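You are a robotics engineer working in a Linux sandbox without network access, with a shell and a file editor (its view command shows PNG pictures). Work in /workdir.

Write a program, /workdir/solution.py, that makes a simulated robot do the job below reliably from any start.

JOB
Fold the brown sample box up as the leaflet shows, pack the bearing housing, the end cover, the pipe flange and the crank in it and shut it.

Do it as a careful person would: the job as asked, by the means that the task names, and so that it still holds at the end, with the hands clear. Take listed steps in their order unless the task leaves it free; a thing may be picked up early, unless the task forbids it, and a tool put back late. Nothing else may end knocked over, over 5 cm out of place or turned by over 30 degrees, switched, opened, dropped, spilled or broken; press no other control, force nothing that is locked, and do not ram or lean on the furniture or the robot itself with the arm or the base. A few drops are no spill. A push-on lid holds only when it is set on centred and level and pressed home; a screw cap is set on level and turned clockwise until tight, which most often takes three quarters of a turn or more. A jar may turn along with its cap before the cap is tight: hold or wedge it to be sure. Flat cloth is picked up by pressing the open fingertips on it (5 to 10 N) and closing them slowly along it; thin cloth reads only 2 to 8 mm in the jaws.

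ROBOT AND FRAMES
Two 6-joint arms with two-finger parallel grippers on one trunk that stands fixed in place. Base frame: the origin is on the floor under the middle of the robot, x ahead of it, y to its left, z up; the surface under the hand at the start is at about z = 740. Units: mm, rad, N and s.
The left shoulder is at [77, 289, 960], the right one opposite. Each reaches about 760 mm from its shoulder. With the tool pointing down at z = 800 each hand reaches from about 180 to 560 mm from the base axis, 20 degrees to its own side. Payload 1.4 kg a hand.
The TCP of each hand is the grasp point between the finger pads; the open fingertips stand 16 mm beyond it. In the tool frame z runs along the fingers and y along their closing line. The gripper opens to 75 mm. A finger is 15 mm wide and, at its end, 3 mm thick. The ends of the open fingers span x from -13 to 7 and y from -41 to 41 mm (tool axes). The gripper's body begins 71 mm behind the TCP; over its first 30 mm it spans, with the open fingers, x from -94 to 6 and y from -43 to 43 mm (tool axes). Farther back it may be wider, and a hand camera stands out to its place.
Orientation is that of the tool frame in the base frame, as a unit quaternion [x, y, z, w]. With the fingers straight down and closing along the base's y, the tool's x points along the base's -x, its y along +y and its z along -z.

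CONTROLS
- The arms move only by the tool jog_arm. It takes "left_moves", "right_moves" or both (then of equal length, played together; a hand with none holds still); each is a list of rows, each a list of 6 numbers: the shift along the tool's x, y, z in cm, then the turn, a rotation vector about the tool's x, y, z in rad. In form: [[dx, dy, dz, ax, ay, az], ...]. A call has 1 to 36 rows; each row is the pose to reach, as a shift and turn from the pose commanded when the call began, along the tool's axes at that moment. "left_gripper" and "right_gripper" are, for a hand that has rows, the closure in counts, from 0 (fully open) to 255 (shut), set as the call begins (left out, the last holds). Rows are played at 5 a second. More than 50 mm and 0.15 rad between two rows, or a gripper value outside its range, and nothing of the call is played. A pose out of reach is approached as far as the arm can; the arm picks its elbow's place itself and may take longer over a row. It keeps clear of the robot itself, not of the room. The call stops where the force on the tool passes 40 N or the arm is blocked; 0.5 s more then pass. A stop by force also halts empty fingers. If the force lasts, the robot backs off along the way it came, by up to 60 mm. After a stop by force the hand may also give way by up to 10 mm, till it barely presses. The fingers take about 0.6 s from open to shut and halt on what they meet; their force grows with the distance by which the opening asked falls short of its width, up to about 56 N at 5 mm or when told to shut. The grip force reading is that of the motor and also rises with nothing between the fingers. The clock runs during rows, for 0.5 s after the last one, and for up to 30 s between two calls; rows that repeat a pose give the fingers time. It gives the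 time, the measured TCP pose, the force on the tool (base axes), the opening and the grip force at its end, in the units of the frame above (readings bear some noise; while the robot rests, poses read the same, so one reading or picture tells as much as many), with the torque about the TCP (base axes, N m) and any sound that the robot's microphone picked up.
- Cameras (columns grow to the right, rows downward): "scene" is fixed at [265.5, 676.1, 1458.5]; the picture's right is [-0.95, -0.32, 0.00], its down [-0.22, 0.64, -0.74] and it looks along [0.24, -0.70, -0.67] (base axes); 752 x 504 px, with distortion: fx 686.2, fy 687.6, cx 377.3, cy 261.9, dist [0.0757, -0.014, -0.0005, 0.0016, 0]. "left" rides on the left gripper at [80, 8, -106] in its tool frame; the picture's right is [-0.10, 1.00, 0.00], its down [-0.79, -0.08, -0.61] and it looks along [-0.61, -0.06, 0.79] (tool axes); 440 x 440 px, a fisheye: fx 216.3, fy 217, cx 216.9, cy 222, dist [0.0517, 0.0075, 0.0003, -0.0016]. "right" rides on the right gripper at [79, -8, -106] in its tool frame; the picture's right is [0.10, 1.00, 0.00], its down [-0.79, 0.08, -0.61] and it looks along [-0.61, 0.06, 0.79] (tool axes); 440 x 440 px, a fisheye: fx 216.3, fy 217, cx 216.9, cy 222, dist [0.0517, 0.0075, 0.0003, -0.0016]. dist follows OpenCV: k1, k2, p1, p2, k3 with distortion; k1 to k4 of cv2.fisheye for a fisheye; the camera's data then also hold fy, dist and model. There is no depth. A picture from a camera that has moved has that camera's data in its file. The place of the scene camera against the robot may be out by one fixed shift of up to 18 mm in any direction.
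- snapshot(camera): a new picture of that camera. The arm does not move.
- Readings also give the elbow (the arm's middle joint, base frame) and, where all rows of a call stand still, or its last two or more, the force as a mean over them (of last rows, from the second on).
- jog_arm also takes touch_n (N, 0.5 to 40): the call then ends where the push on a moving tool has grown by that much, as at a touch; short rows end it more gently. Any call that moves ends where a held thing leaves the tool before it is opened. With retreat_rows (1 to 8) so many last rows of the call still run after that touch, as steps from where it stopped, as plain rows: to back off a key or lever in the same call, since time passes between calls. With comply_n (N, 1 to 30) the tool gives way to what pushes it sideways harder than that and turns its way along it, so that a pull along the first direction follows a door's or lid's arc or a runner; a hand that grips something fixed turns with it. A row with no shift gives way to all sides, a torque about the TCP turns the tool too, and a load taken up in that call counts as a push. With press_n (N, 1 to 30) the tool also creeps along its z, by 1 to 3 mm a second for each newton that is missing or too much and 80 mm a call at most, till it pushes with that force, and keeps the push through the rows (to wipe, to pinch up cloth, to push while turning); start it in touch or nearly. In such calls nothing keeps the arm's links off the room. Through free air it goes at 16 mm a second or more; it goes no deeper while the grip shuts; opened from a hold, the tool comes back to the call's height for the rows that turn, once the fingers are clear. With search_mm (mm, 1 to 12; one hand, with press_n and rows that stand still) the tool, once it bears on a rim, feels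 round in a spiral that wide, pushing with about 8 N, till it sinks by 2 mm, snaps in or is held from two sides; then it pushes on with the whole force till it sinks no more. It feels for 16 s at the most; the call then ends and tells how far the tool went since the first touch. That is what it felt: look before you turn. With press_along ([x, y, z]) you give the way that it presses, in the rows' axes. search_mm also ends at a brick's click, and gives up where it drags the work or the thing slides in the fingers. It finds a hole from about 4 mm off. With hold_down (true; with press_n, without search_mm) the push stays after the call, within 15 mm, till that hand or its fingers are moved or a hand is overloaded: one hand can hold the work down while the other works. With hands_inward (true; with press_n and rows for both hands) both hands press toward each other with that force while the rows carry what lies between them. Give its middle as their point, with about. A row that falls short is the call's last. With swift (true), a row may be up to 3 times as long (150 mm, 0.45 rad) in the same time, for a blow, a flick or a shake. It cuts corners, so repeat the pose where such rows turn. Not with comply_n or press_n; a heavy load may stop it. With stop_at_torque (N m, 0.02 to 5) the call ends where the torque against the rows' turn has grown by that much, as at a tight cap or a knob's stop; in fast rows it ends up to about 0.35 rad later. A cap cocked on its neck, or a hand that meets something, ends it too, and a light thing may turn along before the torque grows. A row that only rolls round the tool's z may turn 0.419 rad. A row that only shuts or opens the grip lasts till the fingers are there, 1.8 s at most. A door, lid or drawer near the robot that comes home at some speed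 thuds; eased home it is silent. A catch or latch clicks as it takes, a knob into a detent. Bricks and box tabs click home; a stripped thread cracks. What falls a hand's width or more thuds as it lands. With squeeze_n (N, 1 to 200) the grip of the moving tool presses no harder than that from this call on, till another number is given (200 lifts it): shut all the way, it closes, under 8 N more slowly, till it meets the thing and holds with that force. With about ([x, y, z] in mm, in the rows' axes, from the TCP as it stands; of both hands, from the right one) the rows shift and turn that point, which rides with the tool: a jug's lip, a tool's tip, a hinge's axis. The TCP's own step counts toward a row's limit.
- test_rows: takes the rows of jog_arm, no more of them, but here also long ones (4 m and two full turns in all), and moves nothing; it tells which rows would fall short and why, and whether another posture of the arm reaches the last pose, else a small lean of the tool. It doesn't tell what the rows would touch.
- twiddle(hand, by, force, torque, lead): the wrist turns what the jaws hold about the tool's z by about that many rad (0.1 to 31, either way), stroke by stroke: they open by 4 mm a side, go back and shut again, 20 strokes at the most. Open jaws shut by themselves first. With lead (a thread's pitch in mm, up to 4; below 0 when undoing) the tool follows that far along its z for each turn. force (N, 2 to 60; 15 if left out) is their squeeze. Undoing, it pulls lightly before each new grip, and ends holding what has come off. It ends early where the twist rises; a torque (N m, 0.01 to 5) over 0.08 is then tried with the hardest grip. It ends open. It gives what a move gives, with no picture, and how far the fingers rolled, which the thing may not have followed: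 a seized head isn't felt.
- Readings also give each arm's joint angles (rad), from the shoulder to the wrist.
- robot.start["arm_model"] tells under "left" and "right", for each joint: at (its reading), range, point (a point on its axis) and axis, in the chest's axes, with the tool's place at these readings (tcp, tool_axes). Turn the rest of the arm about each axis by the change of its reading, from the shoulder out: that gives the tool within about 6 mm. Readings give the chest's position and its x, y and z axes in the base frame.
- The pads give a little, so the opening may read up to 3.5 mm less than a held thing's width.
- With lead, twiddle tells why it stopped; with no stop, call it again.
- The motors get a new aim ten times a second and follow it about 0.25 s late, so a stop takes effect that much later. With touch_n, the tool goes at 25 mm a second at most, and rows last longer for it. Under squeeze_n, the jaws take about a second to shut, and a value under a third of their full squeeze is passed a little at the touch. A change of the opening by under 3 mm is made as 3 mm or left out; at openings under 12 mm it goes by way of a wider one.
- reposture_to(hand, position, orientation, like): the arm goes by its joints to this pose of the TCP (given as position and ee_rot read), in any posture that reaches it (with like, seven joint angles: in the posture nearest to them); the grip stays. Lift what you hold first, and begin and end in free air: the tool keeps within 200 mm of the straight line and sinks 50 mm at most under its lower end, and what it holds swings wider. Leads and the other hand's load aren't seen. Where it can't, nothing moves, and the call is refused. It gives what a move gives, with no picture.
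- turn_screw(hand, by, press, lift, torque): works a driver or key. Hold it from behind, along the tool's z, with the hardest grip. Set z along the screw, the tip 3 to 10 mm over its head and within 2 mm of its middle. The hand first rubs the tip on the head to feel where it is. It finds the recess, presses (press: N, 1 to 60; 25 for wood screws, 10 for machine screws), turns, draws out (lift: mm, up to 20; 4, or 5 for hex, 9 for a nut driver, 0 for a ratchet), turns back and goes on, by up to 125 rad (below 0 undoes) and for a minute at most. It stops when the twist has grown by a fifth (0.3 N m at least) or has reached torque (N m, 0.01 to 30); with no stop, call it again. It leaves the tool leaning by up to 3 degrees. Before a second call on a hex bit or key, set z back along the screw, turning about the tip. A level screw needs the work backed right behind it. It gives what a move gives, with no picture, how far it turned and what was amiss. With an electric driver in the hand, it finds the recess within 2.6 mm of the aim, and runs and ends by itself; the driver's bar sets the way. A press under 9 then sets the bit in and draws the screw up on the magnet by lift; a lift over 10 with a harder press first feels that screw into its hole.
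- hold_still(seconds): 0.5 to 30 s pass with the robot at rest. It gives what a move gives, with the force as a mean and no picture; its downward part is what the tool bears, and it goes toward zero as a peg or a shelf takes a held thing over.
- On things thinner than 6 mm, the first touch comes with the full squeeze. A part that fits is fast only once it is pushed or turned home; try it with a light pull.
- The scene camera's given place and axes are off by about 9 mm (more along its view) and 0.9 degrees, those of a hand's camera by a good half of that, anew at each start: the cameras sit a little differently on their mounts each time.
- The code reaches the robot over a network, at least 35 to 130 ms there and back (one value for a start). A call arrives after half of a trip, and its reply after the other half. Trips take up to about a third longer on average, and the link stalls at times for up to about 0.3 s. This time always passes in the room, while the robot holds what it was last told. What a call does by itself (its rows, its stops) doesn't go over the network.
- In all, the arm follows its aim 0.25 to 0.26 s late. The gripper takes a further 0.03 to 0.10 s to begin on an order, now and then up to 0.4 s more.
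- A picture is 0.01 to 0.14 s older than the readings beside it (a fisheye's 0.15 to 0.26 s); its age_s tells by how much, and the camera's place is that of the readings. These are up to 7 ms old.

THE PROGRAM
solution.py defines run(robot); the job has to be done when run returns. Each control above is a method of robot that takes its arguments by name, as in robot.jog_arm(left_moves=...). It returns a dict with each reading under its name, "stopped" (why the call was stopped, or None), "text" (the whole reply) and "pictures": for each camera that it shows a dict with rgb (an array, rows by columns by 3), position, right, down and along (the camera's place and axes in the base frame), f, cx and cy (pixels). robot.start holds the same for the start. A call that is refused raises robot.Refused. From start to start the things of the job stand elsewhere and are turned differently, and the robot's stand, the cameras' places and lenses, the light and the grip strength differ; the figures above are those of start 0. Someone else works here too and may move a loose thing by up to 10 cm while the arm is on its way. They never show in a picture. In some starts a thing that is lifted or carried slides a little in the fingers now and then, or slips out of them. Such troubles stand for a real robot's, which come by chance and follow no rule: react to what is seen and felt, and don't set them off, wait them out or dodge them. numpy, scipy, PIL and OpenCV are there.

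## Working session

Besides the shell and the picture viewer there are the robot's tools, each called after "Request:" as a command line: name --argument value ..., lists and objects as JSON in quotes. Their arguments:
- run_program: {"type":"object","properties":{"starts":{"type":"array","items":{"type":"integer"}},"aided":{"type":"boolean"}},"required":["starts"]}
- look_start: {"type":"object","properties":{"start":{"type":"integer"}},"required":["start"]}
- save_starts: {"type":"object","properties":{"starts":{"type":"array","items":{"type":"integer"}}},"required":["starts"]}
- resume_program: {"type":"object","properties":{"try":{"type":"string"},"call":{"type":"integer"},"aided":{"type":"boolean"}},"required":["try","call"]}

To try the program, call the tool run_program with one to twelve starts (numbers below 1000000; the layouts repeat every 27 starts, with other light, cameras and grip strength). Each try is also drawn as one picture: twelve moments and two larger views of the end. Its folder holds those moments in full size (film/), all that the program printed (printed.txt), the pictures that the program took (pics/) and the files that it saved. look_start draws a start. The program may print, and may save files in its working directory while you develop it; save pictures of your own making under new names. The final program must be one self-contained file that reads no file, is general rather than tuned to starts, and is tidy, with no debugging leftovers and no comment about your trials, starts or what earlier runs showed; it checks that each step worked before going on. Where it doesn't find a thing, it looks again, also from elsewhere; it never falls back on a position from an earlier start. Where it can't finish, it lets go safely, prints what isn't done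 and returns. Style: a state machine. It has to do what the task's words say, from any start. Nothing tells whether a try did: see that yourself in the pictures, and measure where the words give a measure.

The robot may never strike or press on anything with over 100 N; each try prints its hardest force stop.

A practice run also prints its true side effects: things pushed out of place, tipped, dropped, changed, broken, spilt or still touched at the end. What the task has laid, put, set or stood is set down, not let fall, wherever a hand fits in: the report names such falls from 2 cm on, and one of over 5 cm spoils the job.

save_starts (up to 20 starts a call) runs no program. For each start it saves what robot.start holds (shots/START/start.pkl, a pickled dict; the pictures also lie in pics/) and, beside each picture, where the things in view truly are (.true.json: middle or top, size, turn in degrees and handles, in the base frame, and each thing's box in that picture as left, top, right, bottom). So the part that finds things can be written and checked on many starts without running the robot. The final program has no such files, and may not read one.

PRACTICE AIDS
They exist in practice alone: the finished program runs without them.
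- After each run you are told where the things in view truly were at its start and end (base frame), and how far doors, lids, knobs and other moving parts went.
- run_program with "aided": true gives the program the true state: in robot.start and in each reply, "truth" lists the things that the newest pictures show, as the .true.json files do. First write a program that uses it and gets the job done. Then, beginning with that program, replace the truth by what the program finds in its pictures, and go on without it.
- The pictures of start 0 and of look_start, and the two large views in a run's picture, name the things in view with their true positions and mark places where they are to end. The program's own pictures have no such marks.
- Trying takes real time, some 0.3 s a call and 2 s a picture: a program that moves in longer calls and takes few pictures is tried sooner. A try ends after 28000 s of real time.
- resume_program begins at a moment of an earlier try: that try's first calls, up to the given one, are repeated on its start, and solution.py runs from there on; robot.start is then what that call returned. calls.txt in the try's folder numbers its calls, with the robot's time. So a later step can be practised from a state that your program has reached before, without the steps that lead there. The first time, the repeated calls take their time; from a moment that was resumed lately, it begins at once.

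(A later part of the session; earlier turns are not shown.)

```bash
cd /workdir; ls; wc -l src/*.py; cat all.sh; cat sm.sh; cat fr.sh; cat d.sh
```

```text
__pycache__
all.sh
cam0.py
d.sh
dev.py
ed.py
fit0.py
fr.sh
geo0.py
geo1.py
kin0.py
kin1.py
kin2.py
last.sh
lg.py
mk.sh
mock.py
mockall.sh
mont.py
pics
runs
shots
sm.sh
solution.py
src
st0.py
st1.py
st2.py
start0
stiff.py
t_body.py
t_cover.py
t_crop.py
t_ear.py
t_flat.py
t_inbox.py
t_meas.py
t_parts.py
t_parts2.py
t_pick.py
t_show.py
t_show2.py
tr.py
v
   392 src/a_core.py
   101 src/b_box.py
   425 src/c_ops.py
   283 src/d_see.py
     1 src/e0.py
    39 src/e1.py
    45 src/e2.py
    42 src/e_cal.py
    99 src/f_parts.py
   131 src/g_eyes.py
   359 src/h_job.py
    21 src/x_cal.py
   133 src/x_dev.py
    64 src/x_lib.py
  2135 total
#!/bin/bash
# usage: all.sh 'python lines'
cd /workdir; echo "$1" > src/e0.py; ./mk.sh a_core.py b_box.py c_ops.py d_see.py e_cal.py f_parts.py g_eyes.py h_job.py x_dev.py e0.py
#!/bin/bash
# compact summary of all starts of a run
for d in /workdir/runs/$1*; do echo "== $(basename $d) $(grep -h '^   cal' $d/dbg.txt|tail -1|cut -c1-16) $(grep -h '^END' $d/dbg.txt)"; grep -h "TROUBLE\|STOP\|REFUSED\|Error\|OFF" $d/dbg.txt | grep -v "OFF {} \[[0-5]\.. " | cut -c1-${2:-110} | uniq -c | head -${3:-9}; grep -h "true" $d/dbg.txt | tail -1|cut -c1-120; done
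#!/bin/bash
# fr.sh run state nlines : compact log of one state
f=$(ls -d /workdir/runs/$1*|head -1)/dbg.txt
grep -v "measure wide=False\|OFF\|shut [0-9]\|peak \[\|lag \[" $f | sed -n "/ $2 #${4:-1}\$/,\$p" | sed -E 's/ (LB|RB)[-0-9]+//g; s/ +/ /g; s/F \[ ?/F[/; s/\[ /[/g' | head -${3:-60} | cut -c1-110
#!/bin/bash
# d.sh run_start from-pattern nlines
f=$(ls -d /workdir/runs/$1*|head -1)/dbg.txt
grep -v "measure wide=False" $f | sed -n "/$2/,\$p" | head -${3:-60} | cut -c1-${4:-150}
```

```bash
cd /workdir; cat src/a_core.py src/b_box.py
```

```text
"""Folds the brown sample box as its leaflet shows, packs four parts in it and shuts it.

Lengths are in mm; angles are in degrees unless they belong to a joint. Poses are 4x4 matrices.
"""
import itertools
import re

import cv2
import numpy as np
from scipy import ndimage, optimize
from scipy.spatial.transform import Rotation

SIDES = ("left", "right")
STIFFNESS = np.array([80.0, 80, 80, 10, 10, 10])    # N m/rad, from the shoulder to the wrist
FRICTION = np.array([0.5, 0.8, 0.8, 0.1, 0.1, 0.1])  # N m
TIP = np.array([0.0, 0, 16])                        # the end of the shut fingers, in the tool's frame
WRIST = np.array([-44.0, 0, -167])                  # where the last two joints' axes meet
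BODY = np.array([(x, y, -86.0) for x in (-94, 6) for y in (-43, 43)])    # the corners of the gripper's body
CAMERA = np.array([80.0, 0, -106])
TRUNK_X, TRUNK_Z = 184.0, 915.0                     # the hands keep beyond or above the beam that the arms stand on
SPAN = 75.0                                         # the widest opening
TABLE = 740.0


class Trouble(Exception):
    """A step did not work out."""


class Stopped(Trouble):
    """The robot ended a move by itself."""


# ---------------------------------------------------------------- geometry

def vec(*values):
    return np.array(values, float)


def unit(v):
    v = np.asarray(v, float)
    return v / np.linalg.norm(v, axis=-1, keepdims=True)


def sind(a):
    return np.sin(np.radians(a))


def cosd(a):
    return np.cos(np.radians(a))


def wrap(a, period=360.0):
    return (a + period / 2) % period - period / 2


def exp_rot(v):
    return cv2.Rodrigues(np.asarray(v, float))[0]


def log_rot(r):
    w = vec(r[2, 1] - r[1, 2], r[0, 2] - r[2, 0], r[1, 0] - r[0, 1]) / 2
    s, c = np.linalg.norm(w), (np.trace(r) - 1) / 2
    if c < -0.99:
        return Rotation.from_matrix(r).as_rotvec()
    return w * (np.arctan2(s, c) / s if s > 1e-9 else 1.0)


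def turn(axis, degrees):
    return exp_rot(unit(axis) * np.radians(degrees))


def rot_x(a):
    return turn((1, 0, 0), a)


def rot_y(a):
    return turn((0, 1, 0), a)


def rot_z(a):
    return turn((0, 0, 1), a)


def pose(position=(0, 0, 0), rotation=None):
    t = np.eye(4)
    t[:3, 3] = position
    if rotation is not None:
        t[:3, :3] = rotation
    return t


def nudge(x):
    """The pose of a shift (mm) and a rotation vector (degrees)."""
    return pose(x[:3], exp_rot(np.radians(x[3:6])))


def inverse(t):
    return pose(-t[:3, :3].T @ t[:3, 3], t[:3, :3].T)


def apply(t, points):
    return np.asarray(points, float) @ t[:3, :3].T + t[:3, 3]


def shifted(t, shift):
    return pose(t[:3, 3] + shift, t[:3, :3])


def orthonormal(r):
    u, _, v = np.linalg.svd(r)
    return u @ v


def blend(a, b, s):
    r = a[:3, :3] @ exp_rot(s * log_rot(a[:3, :3].T @ b[:3, :3]))
    return pose(a[:3, 3] + s * (b[:3, 3] - a[:3, 3]), r)


def gap(a, b):
    """Distance (mm) and angle (degrees) between two poses."""
    return (np.linalg.norm(a[:3, 3] - b[:3, 3]),
            np.degrees(np.linalg.norm(log_rot(a[:3, :3].T @ b[:3, :3]))))


def heading(v):
    return np.degrees(np.arctan2(v[1], v[0]))


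def pointing_down(facing):
    """Tool axes with the fingers down and the camera's side toward the given heading."""
    return rot_z(facing) @ np.diag([1.0, -1.0, -1.0])


def clearance(a, b):
    """The room between the bodies of two grippers, seen from above."""
    first, second = apply(a, BODY)[:, :2], apply(b, BODY)[:, :2]
    axes = unit([t[:2, i] * sign for t in (a, b) for i in (0, 1) for sign in (1, -1)]).T
    return ((first @ axes).min(axis=0) - (second @ axes).max(axis=0)).max()


# ---------------------------------------------------------------- arms

class Chain:
    """The nominal kinematics of one arm."""

    def __init__(self, model, chest):
        used = [i for i, axis in enumerate(model["axis"]) if np.any(axis)]
        self.used = used
        self.at = np.array(model["at"])[used]
        self.low, self.high = np.array(model["range"])[used].T
        self.axes = unit(np.array(model["axis"])[used])
        self.points = np.array(model["point"])[used] + chest
        self.tool = pose(np.add(model["tcp"], chest), orthonormal(np.transpose(model["tool_axes"])))
        self.shoulder = self.points[0]

    def frames(self, q):
        """The tool's pose with each joint's axis and a point on it."""
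        r, t = np.eye(3), np.zeros(3)
        axes, points = np.empty((6, 3)), np.empty((6, 3))
        for i in range(6):
            axes[i], points[i] = r @ self.axes[i], r @ self.points[i] + t
            r = r @ exp_rot(self.axes[i] * (q[i] - self.at[i]))
            t = points[i] - r @ self.points[i]
        return pose(t, r) @ self.tool, axes, points

    def forward(self, q):
        return self.frames(q)[0]

    def jacobian(self, q):
        tool, axes, points = self.frames(q)
        return tool, np.vstack([np.cross(axes, tool[:3, 3] - points).T, axes.T])

    def guess(self, target):
        """Rough joint angles for a pose with the fingers more or less down."""
        def bearings(tool):
            wrist = apply(tool, WRIST) - self.shoulder
            return heading(wrist), wrap(heading(tool[:3, 0]) - heading(-wrist))
        q = self.at.copy()
        q[1:5] = 0.7, 1.4, 1.0, np.pi / 2
        swing, roll = np.radians(np.subtract(bearings(target), bearings(self.tool)))
        q[0] += swing * np.sign(self.axes[0, 2])
        q[5] += roll * np.sign(self.axes[5, 2])
        return q

    def solve(self, target, seed):
        """Joint angles for a pose, near the seed and regardless of limits; None if too far."""
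        q = np.array(seed, float)
        for _ in range(40):
            tool, jac = self.jacobian(q)
            error = np.r_[target[:3, 3] - tool[:3, 3], 200 * log_rot(target[:3, :3] @ tool[:3, :3].T)]
            if np.abs(error).max() < 0.02:
                return q
            jac[3:] *= 200
            step = np.linalg.solve(jac.T @ jac + 4 * np.eye(6), jac.T @ error)
            q += step * min(1.0, 0.5 / np.abs(step).max())
        return None

    def margin(self, q):
        return -1.0 if q is None else float(np.minimum(q - self.low, self.high - q).min())


class Hand:
    """One arm: its readings, what it was last told, and how far its readings are off."""

    def __init__(self, name, start):
        self.name = name
        self.sign = 1 if name == "left" else -1
        self.chain = Chain(start["arm_model"][name], np.array(start["chest position"]))
        self.offsets = np.zeros(6)
        self.shift = np.zeros(3)
        self.mount = np.eye(4)
        self.backlash = np.zeros(6)
        self.closure = 0
        self.load = None
        self.q = None
        self.travel = np.zeros(6)
        self.read(start)
        self.sent, self.sent_q = self.reading.copy(), self.q.copy()

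    def read(self, reply):
        name = self.name
        self.reading = pose(reply[name + "_position"], Rotation.from_quat(reply[name + "_ee_rot"]).as_matrix())
        q = np.array(reply[name + "_joint angles"])[self.chain.used]
        if self.q is not None:
            self.travel = np.clip(self.travel + (q - self.q) / 0.004, -1, 1)
        self.q = q
        self.width = reply[name + "_gripper_width"]
        self.force = np.array(reply.get(name + "_mean force", reply[name + "_contact_force"]))

    def true_pose(self, q):
        return shifted(self.chain.forward(q + self.offsets), self.shift)

    @property
    def pose(self):
        """Where the tool is."""
        return self.true_pose(self.q)

    @property
    def aim(self):
        """Where the tool would be if nothing held it back."""
        return self.true_pose(self.sent_q)

    def joints_for(self, target, seed=None):
        seed = self.chain.guess(target) if seed is None else seed + self.offsets
        q = self.chain.solve(shifted(target, -self.shift), seed)
        return None if q is None else q - self.offsets

    def ease(self, targets):
        """How far (rad) the joints stay from their limits at all of these poses; less if the trunk is close."""
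        least = np.inf
        for target in targets:
            q = self.joints_for(target)
            if q is None:
                return -1.0
            x, _, z = apply(self.chain.forward(q), [*BODY, CAMERA]).T
            room = np.maximum(x - TRUNK_X + (0, 0, 0, 0, 15), z - TRUNK_Z - (15, 15, 15, 15, 0)).min()
            least = min(least, self.chain.margin(q), room / 50)
        return least

    def above(self, target, height):
        """Joint angles for the fingertips over a pose, as near to a height above the table as the arm gets."""
        for rise in [*np.arange(TABLE + height - apply(target, TIP)[2], 0, -10), 0]:
            q = self.joints_for(shifted(target, (0, 0, rise)))
            if self.chain.margin(q) > 0.02:
                return q
        return None

    def stance(self, x, y, height, facing=180.0, about_x=0.0, about_y=0.0):
        """A pose by its fingertips' place and its camera's heading; the right hand mirrors the left."""
        r = rot_x(self.sign * about_x) @ rot_y(about_y) @ pointing_down(self.sign * facing)
        return pose(vec(x, self.sign * y, TABLE + height) - r @ TIP, r)

    def lever(self, q, point):
        """Joint torques (N m) for each newton that a point of the tool exerts."""
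        tool, axes, points = self.chain.frames(q + self.offsets)
        return np.cross(axes, apply(tool, point) - points) / 1000

    def pressing(self, target, force, point=TIP):
        """The aim that makes the soft joints exert a force while the tool is at the target."""
        q = self.joints_for(target)
        if q is None:
            raise Trouble(f"the {self.name} hand can't reach {target[:3, 3].round()}")
        return self.true_pose(q + self.lever(q, point) @ force / STIFFNESS)

    def push(self, point=TIP):
        """The force that a point of the tool exerts, told by how far the joints give."""
        torque = STIFFNESS * (self.sent_q - self.q)
        return np.linalg.lstsq(self.lever(self.q, point) / FRICTION[:, None], torque / FRICTION, rcond=None)[0]


class Rig:
    """Moves the hands through true poses."""

    def __init__(self, robot):
        self.robot = robot
        self.hands = {name: Hand(name, robot.start) for name in SIDES}
        self.left, self.right = self.hands["left"], self.hands["right"]
        self.headroom = 100.0
        self.adrift = False

    def call(self, control, **arguments):
        """Uses a control and takes its readings. A stop makes the robot drop both hands' aims."""
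        reply = getattr(self.robot, control)(**arguments)
        for hand in self.hands.values() if "clock" in reply else ():
            hand.read(reply)
        if reply.get("stopped"):
            self.drop_aims(self.hands.values())
            raise Stopped(reply["stopped"])
        return reply

    def drop_aims(self, hands):
        for hand in hands:
            hand.sent, hand.sent_q = hand.reading.copy(), hand.q.copy()
        self.adrift = True

    def other(self, hand):
        return self.right if hand is self.left else self.left

    def anchor(self):
        """Gives each hand an absolute aim in free air, from which the relative moves can be reckoned again."""
        for hand in self.hands.values():
            target = hand.chain.forward(hand.sent_q)
            self.call("reposture_to", hand=hand.name, position=target[:3, 3].tolist(),
                      orientation=Rotation.from_matrix(target[:3, :3]).as_quat().tolist())
            hand.sent = target
        self.adrift = False

    def approach(self, hand, target, clear_of=None, **options):
        """Takes a hand to its work while the other one makes room for it, or for a later pose of it."""
        other, targets = self.other(hand), {hand: target}
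        room = float(np.clip(other.sign * (target if clear_of is None else clear_of)[1, 3] + 340, 200, 450))
        if other.sign * other.aim[1, 3] < room - 10:
            targets[other] = other.stance(310, room, 160)
        self.travel(targets, **options)

    def travel(self, targets, height=None, **options):
        """Takes hands to their targets by way of a height above the table, swinging the joints."""
        paths, height = {}, height or self.headroom
        for hand, target in targets.items():
            first, last = hand.above(hand.aim, height), hand.above(target, height)
            if last is None:
                raise Trouble(f"the {hand.name} hand can't get to {target[:3, 3].round()}")
            paths[hand] = hand.sent_q if first is None else first, last
        count = max(int(np.abs(last - first).max() / 0.13) + 2 for first, last in paths.values())
        for hand, (first, last) in paths.items():
            raised = (hand.above(hand.true_pose(q), height) for q in np.linspace(first, last, count))
            paths[hand] = [hand.true_pose(q) for q in raised if q is not None] + [targets[hand]]
        self.move(paths, step=45, turn_step=8.3, **options)

    def move(self, paths, step=30.0, turn_step=7.0, rest=0, grip=None, **options):
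        """Plays the hands' lists of poses together; step is the longest way of one row."""
        paths = {h: [h.aim] + ([p] if isinstance(p, np.ndarray) else list(p)) for h, p in paths.items()}
        count = max(map(len, paths.values()))
        paths = {h: p + p[-1:] * (count - len(p)) for h, p in paths.items()}
        rows = {h: [h.sent_q] for h in paths}
        for i in range(1, count):
            spans = np.array([gap(p[i - 1], p[i]) for p in paths.values()]) / (step, turn_step)
            parts = int(np.ceil(spans.max() - 1e-2))
            for hand, path in paths.items():
                for k in range(1, parts + 1):
                    target = blend(path[i - 1], path[i], k / parts)
                    q = hand.joints_for(target, rows[hand][-1])
                    if hand.chain.margin(q) < 0.005:
                        raise Trouble(f"the {hand.name} hand can't reach {target[:3, 3].round()}")
                    rows[hand].append(q)
        rows = {h: (r[1:] or r) + r[-1:] * rest for h, r in rows.items()}
        for hand, opening in (grip or {}).items():
            hand.closure = int(np.clip(round(255 * (1 - opening / SPAN)), 0, 255))
        for first in range(0, max(map(len, rows.values())), 36):
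            self.play({h: r[first:first + 36] for h, r in rows.items()}, options)

    def play(self, rows, options):
        """One call's worth of rows. Where card merely leaves the fingers, the hands take up their ways again."""
        arguments = dict(options)
        for hand, joints in rows.items():
            steps = [inverse(hand.sent) @ hand.chain.forward(q) for q in joints]
            arguments[hand.name + "_moves"] = [np.r_[s[:3, 3] / 10, log_rot(s[:3, :3])].tolist() for s in steps]
            arguments[hand.name + "_gripper"] = hand.closure
        ways = {hand: [hand.sent_q] for hand in self.hands.values()} | rows
        try:
            reply = self.call("jog_arm", **arguments)
        except Stopped as stop:
            if "left the tool" not in str(stop) or any(hand.load for hand in rows):
                raise
            row = int(re.search(r"row (\d+)|$", str(stop))[1] or 1)
            return self.move({h: [h.true_pose(q) for q in way[row - 1:] or way] for h, way in ways.items()}, 20, **options)
        short = next((reply[key] for key in reply if "out of reach" in key), None)
        if short:
            self.drop_aims(rows)
            raise Trouble(short)
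        for hand, joints in rows.items():
            hand.sent, hand.sent_q = hand.chain.forward(joints[-1]), joints[-1]


# ---------------------------------------------------------------- the box

CARD = 2.8


class Panel:
    """A piece of the flat blank (x to the box's right, y toward its lid) and the crease it turns about."""

    def __init__(self, parent, outline, crease=(0, 0), inward=0, width=0.0, length=0.0):
        self.parent, self.width, self.length = parent, width, length
        self.outline = np.array(outline, float)
        self.hinge = pose((*crease, CARD / 2), rot_z(inward))

    def mirrored(self):
        return Panel(self.parent.replace("left", "right"), self.outline[::-1] * (-1, 1),
                     self.hinge[:2, 3] * (-1, 1), 180 - heading(self.hinge[:, 0]), self.width, self.length)


def symmetric(half):
    return half + [(-x, y) for x, y in half[::-1]]


PANELS = {
    "base": Panel(None, symmetric([(96.5, -76.5), (96.5, 76.5)])),
    "left side": Panel("base", [(-96.5, -73), (-96.5, 73), (-135.3, 73), (-135.3, -73)], (-96.5, 0), 0, 38.8, 146),
    "left front ear": Panel("left side", [(-100, -73.1), (-133.7, -73.1), (-133.7, -104), (-124, -123.4),
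                                          (-100, -123.4)], (-117, -73.1), 90, 50.3, 34),
    "left back ear": Panel("left side", [(-100, 73.1), (-100, 120.3), (-124, 120.3), (-133.6, 100),
                                         (-133.6, 73.1)], (-117, 73.1), -90, 47.2, 34),
    "front wall": Panel("base", symmetric([(97.7, -115.6), (97.7, -76.5)]), (0, -76.5), 90, 39.1, 195),
    "wall top": Panel("front wall", symmetric([(93.5, -122.5), (93.5, -115.6)]), (0, -115.6), 90, 6.9, 187),
    "inner wall": Panel("wall top", symmetric([(36, -159.2), (36, -162.2), (70.5, -162.2), (70.5, -159.2),
                                               (90.7, -159.2), (90.7, -122.5)]), (0, -122.5), 90, 36.7, 181),
    "back wall": Panel("base", symmetric([(97, 76.5), (97, 115.6)]), (0, 76.5), -90, 39.1, 194),
    "lid": Panel("back wall", symmetric([(92.5, 115.6), (92.5, 258.8)]), (0, 115.6), -90, 143.2, 185),
    "left wing": Panel("lid", [(-92.1, 121.5), (-92.1, 252.5), (-123.3, 240.5), (-123.3, 157), (-115, 141),
                               (-107, 130), (-100, 124)], (-92.1, 197), 0, 31.2, 131),
    "flap": Panel("lid", symmetric([(87, 258.8), (76, 291.7)]), (0, 258.8), -90, 32.9, 174),
}
PANELS.update({name.replace("left", "right"): panel.mirrored() for name, panel in PANELS.items() if "left" in name})


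def lineage(name):
    """A panel and those that it hangs on."""
    return [name] + lineage(PANELS[name].parent) if name else []


def crease_moment(angle):
    """What a new crease resists with when it is bent that far, in N mm for each mm of its length."""
    return np.interp(angle, (0, 21, 90, 180), (0, 0.55, 1.0, 1.25))


def springback(peak):
    """Where a crease comes to rest after it was bent that far."""
    return np.interp(peak, (21, 88, 180), (0, 50, 107))


class Box:
    """Where the box lies and how far its creases are folded."""

    def __init__(self, place, angles=None):
        self.place = place
        self.angles = dict.fromkeys(PANELS, 0.0) | (angles or {})

    def bent(self, angles):
        return Box(self.place, self.angles | angles)

    def hinge(self, name):
        """The frame of a crease: x toward the parent panel, y along the crease, z off the inner face."""
        return self.frame(PANELS[name].parent) @ PANELS[name].hinge

    def leaf(self, name):
        """The crease's frame as it turns with its panel, which lies along -x."""
        return self.hinge(name) @ pose(rotation=rot_y(self.angles[name]))

    def frame(self, name):
        """Carries points of the flat blank to where this panel has them now."""
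        return self.place if name == "base" else self.leaf(name) @ inverse(PANELS[name].hinge)

    def point(self, x, y, z=0.0):
        return apply(self.place, (x, y, z))

    def corners(self, name):
        return apply(self.frame(name), np.insert(PANELS[name].outline, 2, CARD, axis=1))

    def extent(self):
        """The greatest x, y and z of any of its corners."""
        return np.vstack([self.corners(name) for name in PANELS]).max(axis=0)

    def edge_height(self, name):
        """How far a panel's free edge has risen."""
        return apply(self.leaf(name), (-PANELS[name].width, 0, 0))[2] - TABLE - CARD / 2

    def glide(self, target, pivot, limit):
        """Places along a slide to the target that turns about a pivot and keeps the box short of x = limit."""
        middle = pose((*pivot, 0))
        places = [blend(self.place @ middle, target @ middle, s) @ inverse(middle) for s in np.linspace(0, 1, 13)]
        excess = [max(Box(place, self.angles).extent()[0] - limit, 0) for place in places]
        return [self.place] + [shifted(place, (-e, 0, 0)) for place, e in zip(places[1:], excess[1:])]
```

```bash
cd /workdir; cat src/c_ops.py
```

```text
# ---------------------------------------------------------------- folding

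FRONT = ("front wall", "wall top", "inner wall")
LOCKED = dict(zip(FRONT + ("left front ear", "right front ear"), (89, 80, 99, 90, 90)))


def across(frame, point, lean, way, offset=TIP):
    """The tool closing across a crease, with its offset at a point of the crease's frame.

    A positive lean turns it the way the panel folds. With way 1 the tool's y points to the parent panel."""
    r = rot_y(lean) @ pointing_down(90 * way)
    return frame @ pose(np.asarray(point, float) - r @ offset, r)


def fingertip(way, opening, back=0.0):
    """The inner edge of a finger's end (way 1: the finger on the tool's +y), or of its pad further back."""
    return vec(0, way * opening / 2, TIP[2] - back)


def best_way(hand, frame, points):
    """Which way round the hand gets more easily to these (point, lean) pairs."""
    return max((1, -1), key=lambda way: hand.ease([across(frame, p, lean, way) for p, lean in points]))


def touching(point, r):
    """The tool with these axes and the end of its shut fingers at a point."""
    return pose(point - r @ TIP, r)


def pinning(hand, point, toward, lean=-8.0):
    """The shut fingers on a point, their flat side toward the other hand's work and leaning away from it."""
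    frame = pose(point, rot_z(heading(toward)))
    return across(frame, (0, 0, 0), lean, best_way(hand, frame, [((0, 0, 0), lean)]))


class Folder:
    """What the hands do to the box. Each move notes what it should have changed, for the next look."""

    def __init__(self, rig):
        self.rig = rig
        self.box = None
        self.hoped = {}

    def hold(self, hand, target, force=22.0):
        """Pins the card to the table with the shut fingers."""
        self.rig.approach(hand, shifted(target, (0, 0, 20)), grip={hand: 0})
        self.rig.move({hand: [target, hand.pressing(target, vec(0, 0, -force))]}, step=14)

    def let_go(self, hand):
        """Takes the weight off pressing fingers, then lifts them."""
        self.rig.move({hand: [hand.pose, shifted(hand.pose, (0, 0, 50))]}, step=20)

    def lift(self, hand, name, along=0.0, roll=32.0):
        """Pinches a flat panel by its edge, the other finger standing beyond the crease, and tips it up."""
        rig, frame = self.rig, self.box.hinge(name)
        width = PANELS[name].width * cosd(self.box.angles[name])
        heel = vec(8 if name == "inner wall" else 12, along, CARD / 2)
        way = best_way(hand, frame, [(heel, 0), (heel, roll)])
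        level, wide = -4.0, width + heel[0] + 7

        def at(lean, opening, force, rise=0.0):
            finger = fingertip(way, opening)
            return hand.pressing(across(frame, heel + (0, 0, rise), lean, way, finger), vec(0, 0, -force), finger)

        self.hoped = {name: 18}
        rig.approach(hand, at(level, wide, 0, 25), grip={hand: wide}, squeeze_n=200)
        rig.move({hand: [at(level, wide, 0, 4), at(level, wide, 2), at(level, wide, 14)]}, step=10)
        rig.move({hand: at(level, wide - 8, 14)}, grip={hand: 10}, rest=2, squeeze_n=8)
        heel[0] = 2 if name == "inner wall" else 6
        if name == "inner wall" and hand.width > width + 3.5:
            rig.move({hand: at(level, hand.width, 7)}, step=12)
            rig.move({hand: at(level, width + 1.5, 7)}, grip={hand: width + 1}, squeeze_n=200, rest=1)
            rig.move({hand: hand.aim}, grip={hand: 10}, squeeze_n=4)
            REP(hand, 'narrowed')
        rig.move({hand: at(level, hand.width, 22)}, step=12)
        rig.move({hand: hand.aim}, squeeze_n=13, rest=2)
        pinched = hand.width
        REP(hand, 'pinched')
        rig.move({hand: [at(15, pinched, 21), at(roll, pinched, 19)]}, step=45, turn_step=6)
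        rig.call("hold_still", seconds=2)
        REP(hand, 'rolled')
        rig.move({hand: at(roll - 4, pinched, 5)}, step=20, grip={hand: pinched + 4}, squeeze_n=200)
        rig.move({hand: [at(roll - 10, wide, 3), at(roll / 2, wide, 0, 8), at(0, wide, 0, 40)]}, grip={hand: wide})

    def follow(self, hand, stations, point, stride=8, most=5.0):
        """Leads a point of the tool through (pose, force) stations, pushing harder where it lags.

        Returns the index of the station that it got to."""
        track = np.array([apply(target, point) for target, _ in stations])
        forward = unit(np.gradient(track, axis=0))
        last = len(stations) - 1
        done, extra, tries = 0, 0.0, 0
        for _ in range(2 * last // stride + 3):
            goal = min(done + stride, last)
            path = []
            for i in np.linspace(done, goal, 4)[1:].round().astype(int):
                friction = np.clip(3 * forward[i], -1, 1) * (0.6, 0.6, 1.5)
                path.append(hand.pressing(stations[i][0], stations[i][1] + friction + extra * forward[i], point))
            self.rig.move({hand: path}, step=12)
            done = int(np.argmin(np.linalg.norm(track - apply(hand.pose, point), axis=1)))
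            lag = (track[goal] - apply(hand.pose, point)) @ forward[goal]
            extra = float(np.clip(extra + 0.2 * lag, -2, most))
            tries += goal == last
            if done >= last - 1 or tries == 4:
                break
        REP(hand, f'follow {done}/{last} extra {extra:.1f}', point)
        return done

    def sweep(self, hand, name, stages, lean=(-30.0, -30.0), crush=False, ease_out=False):
        """Gets a finger behind a panel that stands off the table and pushes it through these stages.

        To crush is to press the panel right over afterwards, so that it stays upright when let go."""
        rig, box = self.rig, self.box
        chain, opening = list(stages[-1]), 24.0
        frame = box.hinge(chain[0])
        local, axes = inverse(frame), frame[:3, :3]
        width = PANELS[name].width
        begin = np.array([box.angles[k] for k in chain])
        keys = np.array([begin] + [v for v in ([s[k] for k in chain] for s in stages) if sum(v) > begin.sum()])
        slopes = keys.sum(1)
        edge = apply(local @ box.leaf(name), (-width, 0, -CARD / 2))
        depth = float(np.clip((edge[2] + CARD / 2 - 0.5) / cosd(lean[0]), 2, 9))
        last = apply(local @ box.bent(stages[-1]).leaf(name), (-width, 0, 0))
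        way = best_way(hand, frame, [(edge, lean[0]), (last, lean[1])])
        finger = fingertip(-way, opening)

        def contact(angles):
            """The tool's pose and the force that it takes."""
            bent, slope = box.bent(dict(zip(chain, angles))), sum(angles)
            tilt = np.interp(slope, (100, max(slopes[-1], 101)), lean)
            on_edge = slope < 90 + tilt
            point = apply(local @ bent.leaf(name), (-width + (0 if on_edge else depth), 0, -CARD / 2))
            arms = np.array([point - (local @ bent.hinge(k))[:3, 3] for k in chain])
            moments = [crease_moment(a) * PANELS[k].length for k, a in zip(chain, angles)]
            push = np.linalg.lstsq(np.c_[arms[:, 2], -arms[:, 0]], moments, rcond=0.1)[0]
            force = vec(push[0], 0, push[1]) + np.interp(slope, (25, 60), (4, 0)) * vec(cosd(slope), 0, -sind(slope))
            return across(frame, point, tilt, way, fingertip(-way, opening, depth * on_edge)), axes @ force

        self.hoped = dict(zip(chain, springback(vec(165) if crush else keys[-1])))
        states = [[np.interp(s, slopes, k) for k in keys.T] for s in np.arange(slopes[0], slopes[-1] + 1.5, 3)]
        stations = [contact(angles) for angles in states]
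        first = stations[0][0]
        outside = shifted(first, -10 * axes[:, 0])
        rig.travel({hand: shifted(outside, (0, 0, 25))}, grip={hand: opening})
        rig.move({hand: [hand.pressing(outside, vec(0, 0, -1.5), finger),
                         hand.pressing(first, axes @ vec(4 * (slopes[0] < 45), 0, -0.5), finger)]}, step=10)
        peak = np.array(states[self.follow(hand, stations, finger)])
        if crush:
            peak = vec(157)
            for force in np.arange(17, 33, 3):
                rig.move({hand: hand.pressing(hand.pose, axes @ vec(0.35, 0, -0.94) * force, finger)}, step=6)
                x, _, z = apply(local @ hand.pose, finger)
                if heading((-x, z)) % 360 > peak[0] and force > 22:
                    break
        rig.call("hold_still", seconds=4)
        REP(hand, f'peak {peak}', finger)
        path = []
        for s in np.linspace(0.2, 1, 5):
            target, force = contact(peak + s * (springback(peak) - 6 - peak))
            path.append(hand.pressing(target, force * (1 - s), finger))
        if ease_out:
            inner = fingertip(way, opening)
            path += [across(frame, (6, 0, 27), -10, way, inner),
                     hand.pressing(across(frame, (-9, 0, 26), -15, way, inner), axes @ vec(-2.2, 0, 0), inner)]
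            rig.move({hand: path}, step=12, rest=2)
            path = [across(frame, (5, 0, 28), -10, way, inner)]
            rig.move({hand: path + [shifted(path[-1], (0, 0, 35))]}, step=15)
        else:
            rig.move({hand: path + [shifted(path[-1], axes @ vec(-12, 0, 35))]}, step=15)

    def ear_paths(self, box, name, peak=138.0):
        """Ways for the shut fingers to sweep an ear of a raised side in, each as (pose, force) stations.

        The tips lead, low down, and rise as they go; else they would tip the side in and jam the ear on the card."""
        angles = np.arange(box.angles[name] - 18, peak + 2, 5)
        leaves = [box.bent({name: a}).leaf(name) for a in angles]
        top, side = np.sign(leaves[0][2, 1]), box.hinge(PANELS[name].parent)
        for turned, lean in itertools.product((90, 75, 105, 60, 120, 135), (18, 8)):
            r = turn(side[:3, 1], -lean) @ pointing_down(heading(side[:, 0]) + top * turned)
            stations = []
            for leaf, angle in zip(leaves, angles):
                normal = unit(leaf[:3, 2] * (1, 1, 0))
                seen = r.T @ normal
                bulk = max(7.5 * seen[0], -15 * seen[0]) + 4 * abs(seen[1])
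                point = apply(leaf, (-38, 0, -CARD / 2)) - bulk * normal
                point[2] = TABLE + np.interp(angle, (-30, 90), (11, 24))
                stations.append((touching(point, r), normal * 0.9 * crease_moment(angle - box.angles[name])))
            yield stations

    def plan_ear(self, box, name):
        """The hand that tucks an ear in, its stations and where the other hand holds the box; None if out of reach."""
        options = []
        far = -np.sign(PANELS[name].hinge[0, 3])
        for hand, stations in itertools.product(self.rig.hands.values(), self.ear_paths(box, name)):
            other, path = self.rig.other(hand), [t for t, _ in stations[::-7] + stations[:1]]
            ease = hand.ease(path)
            for x, y in ((70, 0), (70, 50), (70, -50), (0, 70), (40, 135), (0, 135)) if ease > 0.08 else ():
                point = box.point(far * x, y, CARD)
                pin = pinning(other, point, path[0][:3, 3] - point)
                room = min(min(clearance(pin, t) - 22, hand.sign * (t[1, 3] - point[1]) - 60) for t in path)
                least = min(ease, other.ease([pin]), 0.08 + room / 150)
                options.append((min(least, 0.2) + room / 1e5 - len(options) / 5e3, hand, stations, pin))
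        best = max(options, key=lambda option: option[0], default=(0,))
        return best[1:] if best[0] > 0.08 else None

    def tuck_ear(self, name, hand, stations, pin):
        rig, other = self.rig, self.rig.other(hand)
        self.hoped = {name: 84}
        P('      facing', heading((inverse(self.box.place) @ stations[0][0])[:, 0]), heading(stations[0][0][:, 0]), apply(inverse(self.box.place) @ pin, TIP))
        self.hold(other, pin)
        side = PANELS[name].parent
        if self.box.angles[side] > 87:
            frame, r = self.box.hinge(side), stations[0][0][:3, :3]
            along = np.clip(apply(inverse(frame), stations[0][0][:3, 3])[1], -35, 35)
            inside, against = (touching(apply(frame, (x, along, 28)), r) for x in (24, 4))
            rig.travel({hand: inside}, grip={hand: 0}, height=70)
            rig.move({hand: [hand.pressing(against, -1.5 * frame[:3, 0])] * 2 + [inside]}, step=8)
            self.hoped[side] = 84
        rig.travel({hand: shifted(stations[0][0], (0, 0, 35))}, grip={hand: 0}, height=70)
        rig.move({hand: stations[0][0]}, step=12)
        done = self.follow(hand, stations, TIP, stride=7, most=1.5)
        rig.call("hold_still", seconds=4)
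        back = [t for t, _ in stations[max(done - 15, 0):done + 1:3]][::-1]
        rig.move({hand: back + [shifted(back[-1], (0, 0, 35))]}, step=15)
        self.let_go(other)

    def seat_ears(self, hand):
        """Presses the front ears down on the base, so that the wall's top can pass over them."""
        for side in SIDES:
            box = self.box.bent({side + " side": 90, side + " front ear": 86})
            leaf = box.leaf(side + " front ear")
            top = apply(leaf, (-24, 0, 0)) * (1, 1, 0) + (0, 0, TABLE + 37)
            targets = [touching(top, pointing_down(heading(leaf[:, 2]) + a)) for a in (0, 180, 30, -30, 150, -150)]
            target = max(targets, key=lambda t: min(hand.ease([t, shifted(t, (0, 0, 25))]), 0.15))
            self.rig.approach(hand, shifted(target, (0, 0, 20)), grip={hand: 0}, height=75)
            self.rig.move({hand: [target, hand.pressing(target, vec(0, 0, -5))]}, step=8, rest=2)
            REP(hand, 'seated')
            self.rig.move({hand: [target, shifted(target, (0, 0, 25))]}, step=15)

    def roll_in(self, hand):
        """Turns the curled inner wall down behind the front wall and presses its tabs into their slots."""
        rig, box = self.rig, self.box
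        frame = box.hinge("front wall")
        local, axes = inverse(frame), frame[:3, :3]
        begin = np.array([box.angles[k] for k in FRONT])
        keys = np.array([begin - (8, 0, 0), (91, begin[1] + 6, begin[2] + 6), (91, 97, max(40, begin[2] + 8))])
        slopes = np.maximum.accumulate(keys.sum(1))
        opening, lean = 46.0, -5.0
        way = best_way(hand, frame, [((-10, 0, 60), lean), ((10, 0, 10), lean)])
        finger = fingertip(way, opening + 2)
        stations = []
        for slope in np.arange(slopes[0], slopes[-1], 3):
            angles = [np.interp(slope, slopes, k) for k in keys.T]
            leaf = local @ box.bent(dict(zip(FRONT, angles))).leaf("inner wall")
            force = vec(np.interp(slope, (slopes[0], slopes[1], 185, 225), (1, 3.5, 2.5, 0)), 0,
                        np.interp(slope, (120, 170, 220), (0, -4, -6)))
            stations.append((across(frame, apply(leaf, (-27, 0, -CARD / 2)), lean, way, finger), axes @ force))
        self.hoped = {name: LOCKED[name] for name in FRONT}
        rig.travel({hand: shifted(stations[0][0], axes @ vec(-8, 0, 14))}, grip={hand: opening})
        self.follow(hand, stations, finger)
        for width, height, force in ((34, 16, 4), (25, 10, 6), (25, 4, 8), (25, 5, 3), (0, 5, 1)):
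            astride = across(frame, (max(width, 10) / 2 - CARD / 2, 0, height), lean * width / 40, way)
            rig.move({hand: hand.pressing(astride, axes @ vec(0.5, 0, -force))}, step=8, grip={hand: width},
                     squeeze_n=200)
            REP(hand, f'shut {width}')
        rig.move({hand: hand.pressing(astride, vec(0, 0, -22))}, step=8, squeeze_n=14, rest=2)
        REP(hand, 'pressed')
        rig.move({hand: astride}, step=12)
        rig.move({hand: astride}, grip={hand: 60}, squeeze_n=200, rest=1)
        rig.move({hand: shifted(astride, (0, 0, 60))})

    def drag(self, places):
        """Slides the flat blank under the fingertips through as many of these places as the hands can.

        Two shut hands are the first choice; where only one gets to the blank, it works with spread fingers."""
        rig, box = self.rig, self.box
        moves = [place @ inverse(box.place) for place in places]
        choices = []
        for along in range(-40, 171, 30):
            middle = box.point(0, along, CARD)
            for slant in (-20, 0, 20):
                choices.append({hand: [touching(apply(m, middle + rot_z(slant) @ vec(0, 85 * hand.sign, 0)),
                                                pointing_down(175 * hand.sign)) for m in moves]
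                                for hand in rig.hands.values()})
            for hand in rig.hands.values():
                choices.append({hand: [m @ touching(middle, pointing_down(160 * hand.sign)) for m in moves]})

        def length(paths):
            for i, tips in enumerate(zip(*paths.values())):
                if np.ptp([t[0, 3] for t in tips]) > 70 or any(
                        h.ease([t, shifted(t, (0, 0, 25))]) < 0.06 or t[0, 3] < 260 for h, t in zip(paths, tips)):
                    return i
            return len(places)

        def worth(paths):
            count = length(paths)
            xs = [[t[0, 3] for t in path[:count]] for path in paths.values()]
            if count < 3:
                return -np.inf
            return count + min(np.min(xs) - 345, 0) / 8 - np.ptp(xs, axis=0).mean() / 300 + 10 * len(paths)

        paths = max(choices, key=worth)
        count = length(paths)
        P('   drag', count, [p[0][:2, 3] for p in paths.values()])
        if count < 3:
            raise Trouble("the hands can't slide the blank from where it lies")
        if len(paths) == 1:
            (hand, tips), = paths.items()
            rig.approach(hand, shifted(tips[0], (0, 0, 20)), clear_of=tips[count - 1], grip={hand: 60})
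        else:
            rig.travel({h: shifted(p[0], (0, 0, 20)) for h, p in paths.items()}, grip=dict.fromkeys(paths, 0))
        self.box = Box(places[count - 1], box.angles)
        down, lasts = vec(0, 0, -5), {hand: tips[count - 1] for hand, tips in paths.items()}
        pulls = {h: 2.5 * unit(np.gradient([t[:3, 3] for t in p[:count]], axis=0) + 1e-6) for h, p in paths.items()}
        rig.move({h: [p[0], h.pressing(p[0], down)] + [h.pressing(t, down + pull) for t, pull in zip(p, pulls[h])]
                  for h, p in paths.items()}, step=12)
        for _ in range(2):
            P('      lag', [apply(t, TIP) - apply(h.pose, TIP) for h, t in lasts.items()], [h.push() for h in lasts])
            rig.move({h: shifted(h.aim, (apply(t, TIP) - apply(h.pose, TIP)) * (1, 1, 0)) for h, t in lasts.items()},
                     step=8)
        P('      lag', [apply(t, TIP) - apply(h.pose, TIP) for h, t in lasts.items()], [h.push() for h in lasts])
        rig.move({h: [h.pose, shifted(h.pose, (0, 0, 30))] for h in lasts}, step=12)

    def carry(self, places):
        """Takes the box by a standing side and slides it through as many of these places as one grasp allows."""
        rig, box = self.rig, self.box
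        options = []
        for lean, along, hand, side, way in itertools.product((0, -20), (0, -35, 35), rig.hands.values(), SIDES, (1, -1)):
            wall = box.bent({side + " side": 91} if box.angles[side + " front ear"] > 45 else {}).leaf(side + " side")
            grasp = inverse(box.place) @ across(wall, (-24, along, 0), -90, way)
            grasp = touching(apply(grasp, TIP), grasp[:3, :3] @ rot_y(lean))
            path = list(itertools.takewhile(lambda t: hand.ease([t, t @ pose((0, 0, -35))]) > 0.1,
                                            (p @ grasp for p in places)))
            options.append((hand, path))
        hand, path = max(options, key=lambda option: len(option[1]))
        P('   carry', hand.name, len(path))
        if len(path) < 2:
            raise Trouble("no hand can slide the box from where it stands")
        inmost = min(path, key=lambda t: hand.sign * t[1, 3])
        rig.approach(hand, path[0] @ pose((0, 0, -30)), clear_of=inmost, grip={hand: 30}, squeeze_n=200)
        rig.move({hand: path[0]}, step=12)
        rig.move({hand: path[0]}, grip={hand: 0}, squeeze_n=20, rest=3)
        self.box = Box(places[len(path) - 1], box.angles)
        rig.move({hand: path}, step=20)
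        rig.move({hand: path[-1]}, grip={hand: 26}, squeeze_n=200)
        rig.move({hand: path[-1] @ pose((0, 0, -30))}, step=15)

    def raise_lid(self, hand, name):
        """Takes the lid by a wing and swings it upright, so that the back wall stays raised."""
        rig, box, other = self.rig, self.box, self.rig.other(hand)
        axes = box.place[:3, :3]
        slopes = np.arange(box.angles["back wall"], 90, 6)
        path = []
        for slope in slopes:
            wing = box.bent({"back wall": slope, "lid": slope / 7, name: 68}).frame(name)
            closing = -hand.sign * wing[:3, 2]
            sideways = unit(np.cross(closing, axes @ rot_x(-slope / 8) @ vec(0, 0, -1)))
            r = np.transpose([sideways, closing, np.cross(sideways, closing)])
            path.append(touching(apply(wing, (108 * hand.sign, 222, CARD / 2)) + r @ vec(3, 0, 5), r))
        pin = touching(box.point(-45 * hand.sign, -20, CARD),
                       axes @ rot_y(-18 * hand.sign) @ rot_x(-4) @ pointing_down(90 + 90 * hand.sign))
        rig.approach(other, shifted(pin, (0, 0, 50)), grip={other: 0})
        rig.move({other: [pin, other.pressing(pin, vec(0, 0, -22))]}, step=14)
        outward = axes[:, 0] * hand.sign
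        self.hoped = {"back wall": 34, "lid": 0}
        rig.travel({hand: shifted(path[0], 3 * outward) @ pose((0, 0, -35))}, grip={hand: 30}, squeeze_n=200)
        rig.move({hand: shifted(path[0], 3 * outward)}, step=12)
        rig.move({hand: path[0]}, grip={hand: 0}, squeeze_n=22, rest=4)
        rig.move({hand: path[0]}, squeeze_n=12, rest=2)
        REP(hand, 'gripped')
        rig.move({hand: path}, step=10)
        rig.call("hold_still", seconds=3)
        REP(hand, 'pulled')
        down = [t for t, slope in zip(path, slopes) if slope > 32][::-1]
        rig.move({hand: down}, step=20)
        REP(hand, 'lowered')
        free = shifted(down[-1], 8 * outward)
        rig.move({hand: free}, grip={hand: 36}, squeeze_n=200)
        rig.move({hand: shifted(free, 10 * outward + (0, 0, 45))}, step=15)
        self.let_go(other)

    def lower_lid(self):
        """Presses both wings in and leads the lid down between the hands, till the wings are inside."""
        rig, box = self.rig, self.box
        begin = vec(box.angles["back wall"], box.angles["lid"])
        keys = np.array([begin, (max(begin[0] + 1, 90), max(begin[1], 10)), (91, 76)])
        slopes = keys.sum(1)
        wings = {rig.left: "right wing", rig.right: "left wing"}

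        def contact(hand, slope, fold=90.0, force=0.0, away=0.0):
            back, lid = (np.interp(slope, slopes, k) for k in keys.T)
            bent = box.bent({"back wall": back, "lid": lid, wings[hand]: fold})
            inward = box.place[:3, 0] * -hand.sign
            point = apply(bent.frame(wings[hand]), (hand.sign * 109, 218, 0)) - away * inward
            finger = fingertip(-hand.sign, 6) - (3, 0, 0)
            target = across(pose(point, rot_z(heading(inward) - 5 * hand.sign)), (0, 0, 0), -20, -hand.sign, finger)
            weight = np.interp(slope, (70, 90, 130, 160), (-1, 3, 3, 2)) if force else 0
            return hand.pressing(target, force * inward - vec(0, 0, weight), finger)

        first, last = slopes[0], slopes[-1]
        self.hoped = {"back wall": 90, "lid": 60, "left wing": 86, "right wing": 86}
        rig.travel({h: shifted(contact(h, first, 45, away=14), (0, 0, 30)) for h in wings},
                   grip=dict.fromkeys(wings, 0))
        rig.move({h: [contact(h, first, 45, away=14), contact(h, first, 55, 1), contact(h, first, 90, 6.5)]
                  for h in wings}, step=10, rest=2)
        for slopes_now in np.linspace(first, last, 25)[1:].reshape(-1, 3):
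            rig.move({h: [contact(h, s, 90, 6.5) for s in slopes_now] for h in wings}, step=12)
            REP(rig.left, f'slope {slopes_now[-1]:.0f}')
        rig.move({h: [contact(h, last, away=6), shifted(contact(h, last, away=15), (0, 0, 60))] for h in wings}, step=15)

    def press_lid(self, hand):
        """Pushes the lid home along its arc with the shut fingers."""
        rig, box = self.rig, self.box
        r = pointing_down(170 * hand.sign)
        path = [touching(apply(box.bent({"lid": a}).frame("lid"), (25 * hand.sign, 228, 0)), r)
                for a in np.linspace(min(box.angles["lid"], 80) - 8, 90, 7)]
        self.hoped = {"back wall": 90, "lid": 91}
        rig.approach(hand, shifted(path[0], (0, 0, 10)), grip={hand: 0})
        rig.move({hand: [hand.pressing(t, vec(0, 0, -f)) for t, f in zip(path, np.linspace(0, 4, len(path)))]}, step=8)
        rig.move({hand: hand.pressing(path[-1], vec(0, 0, -9))}, step=8)
        rig.call("hold_still", seconds=4)
        REP(hand, 'lid pressed')
        self.let_go(hand)
```

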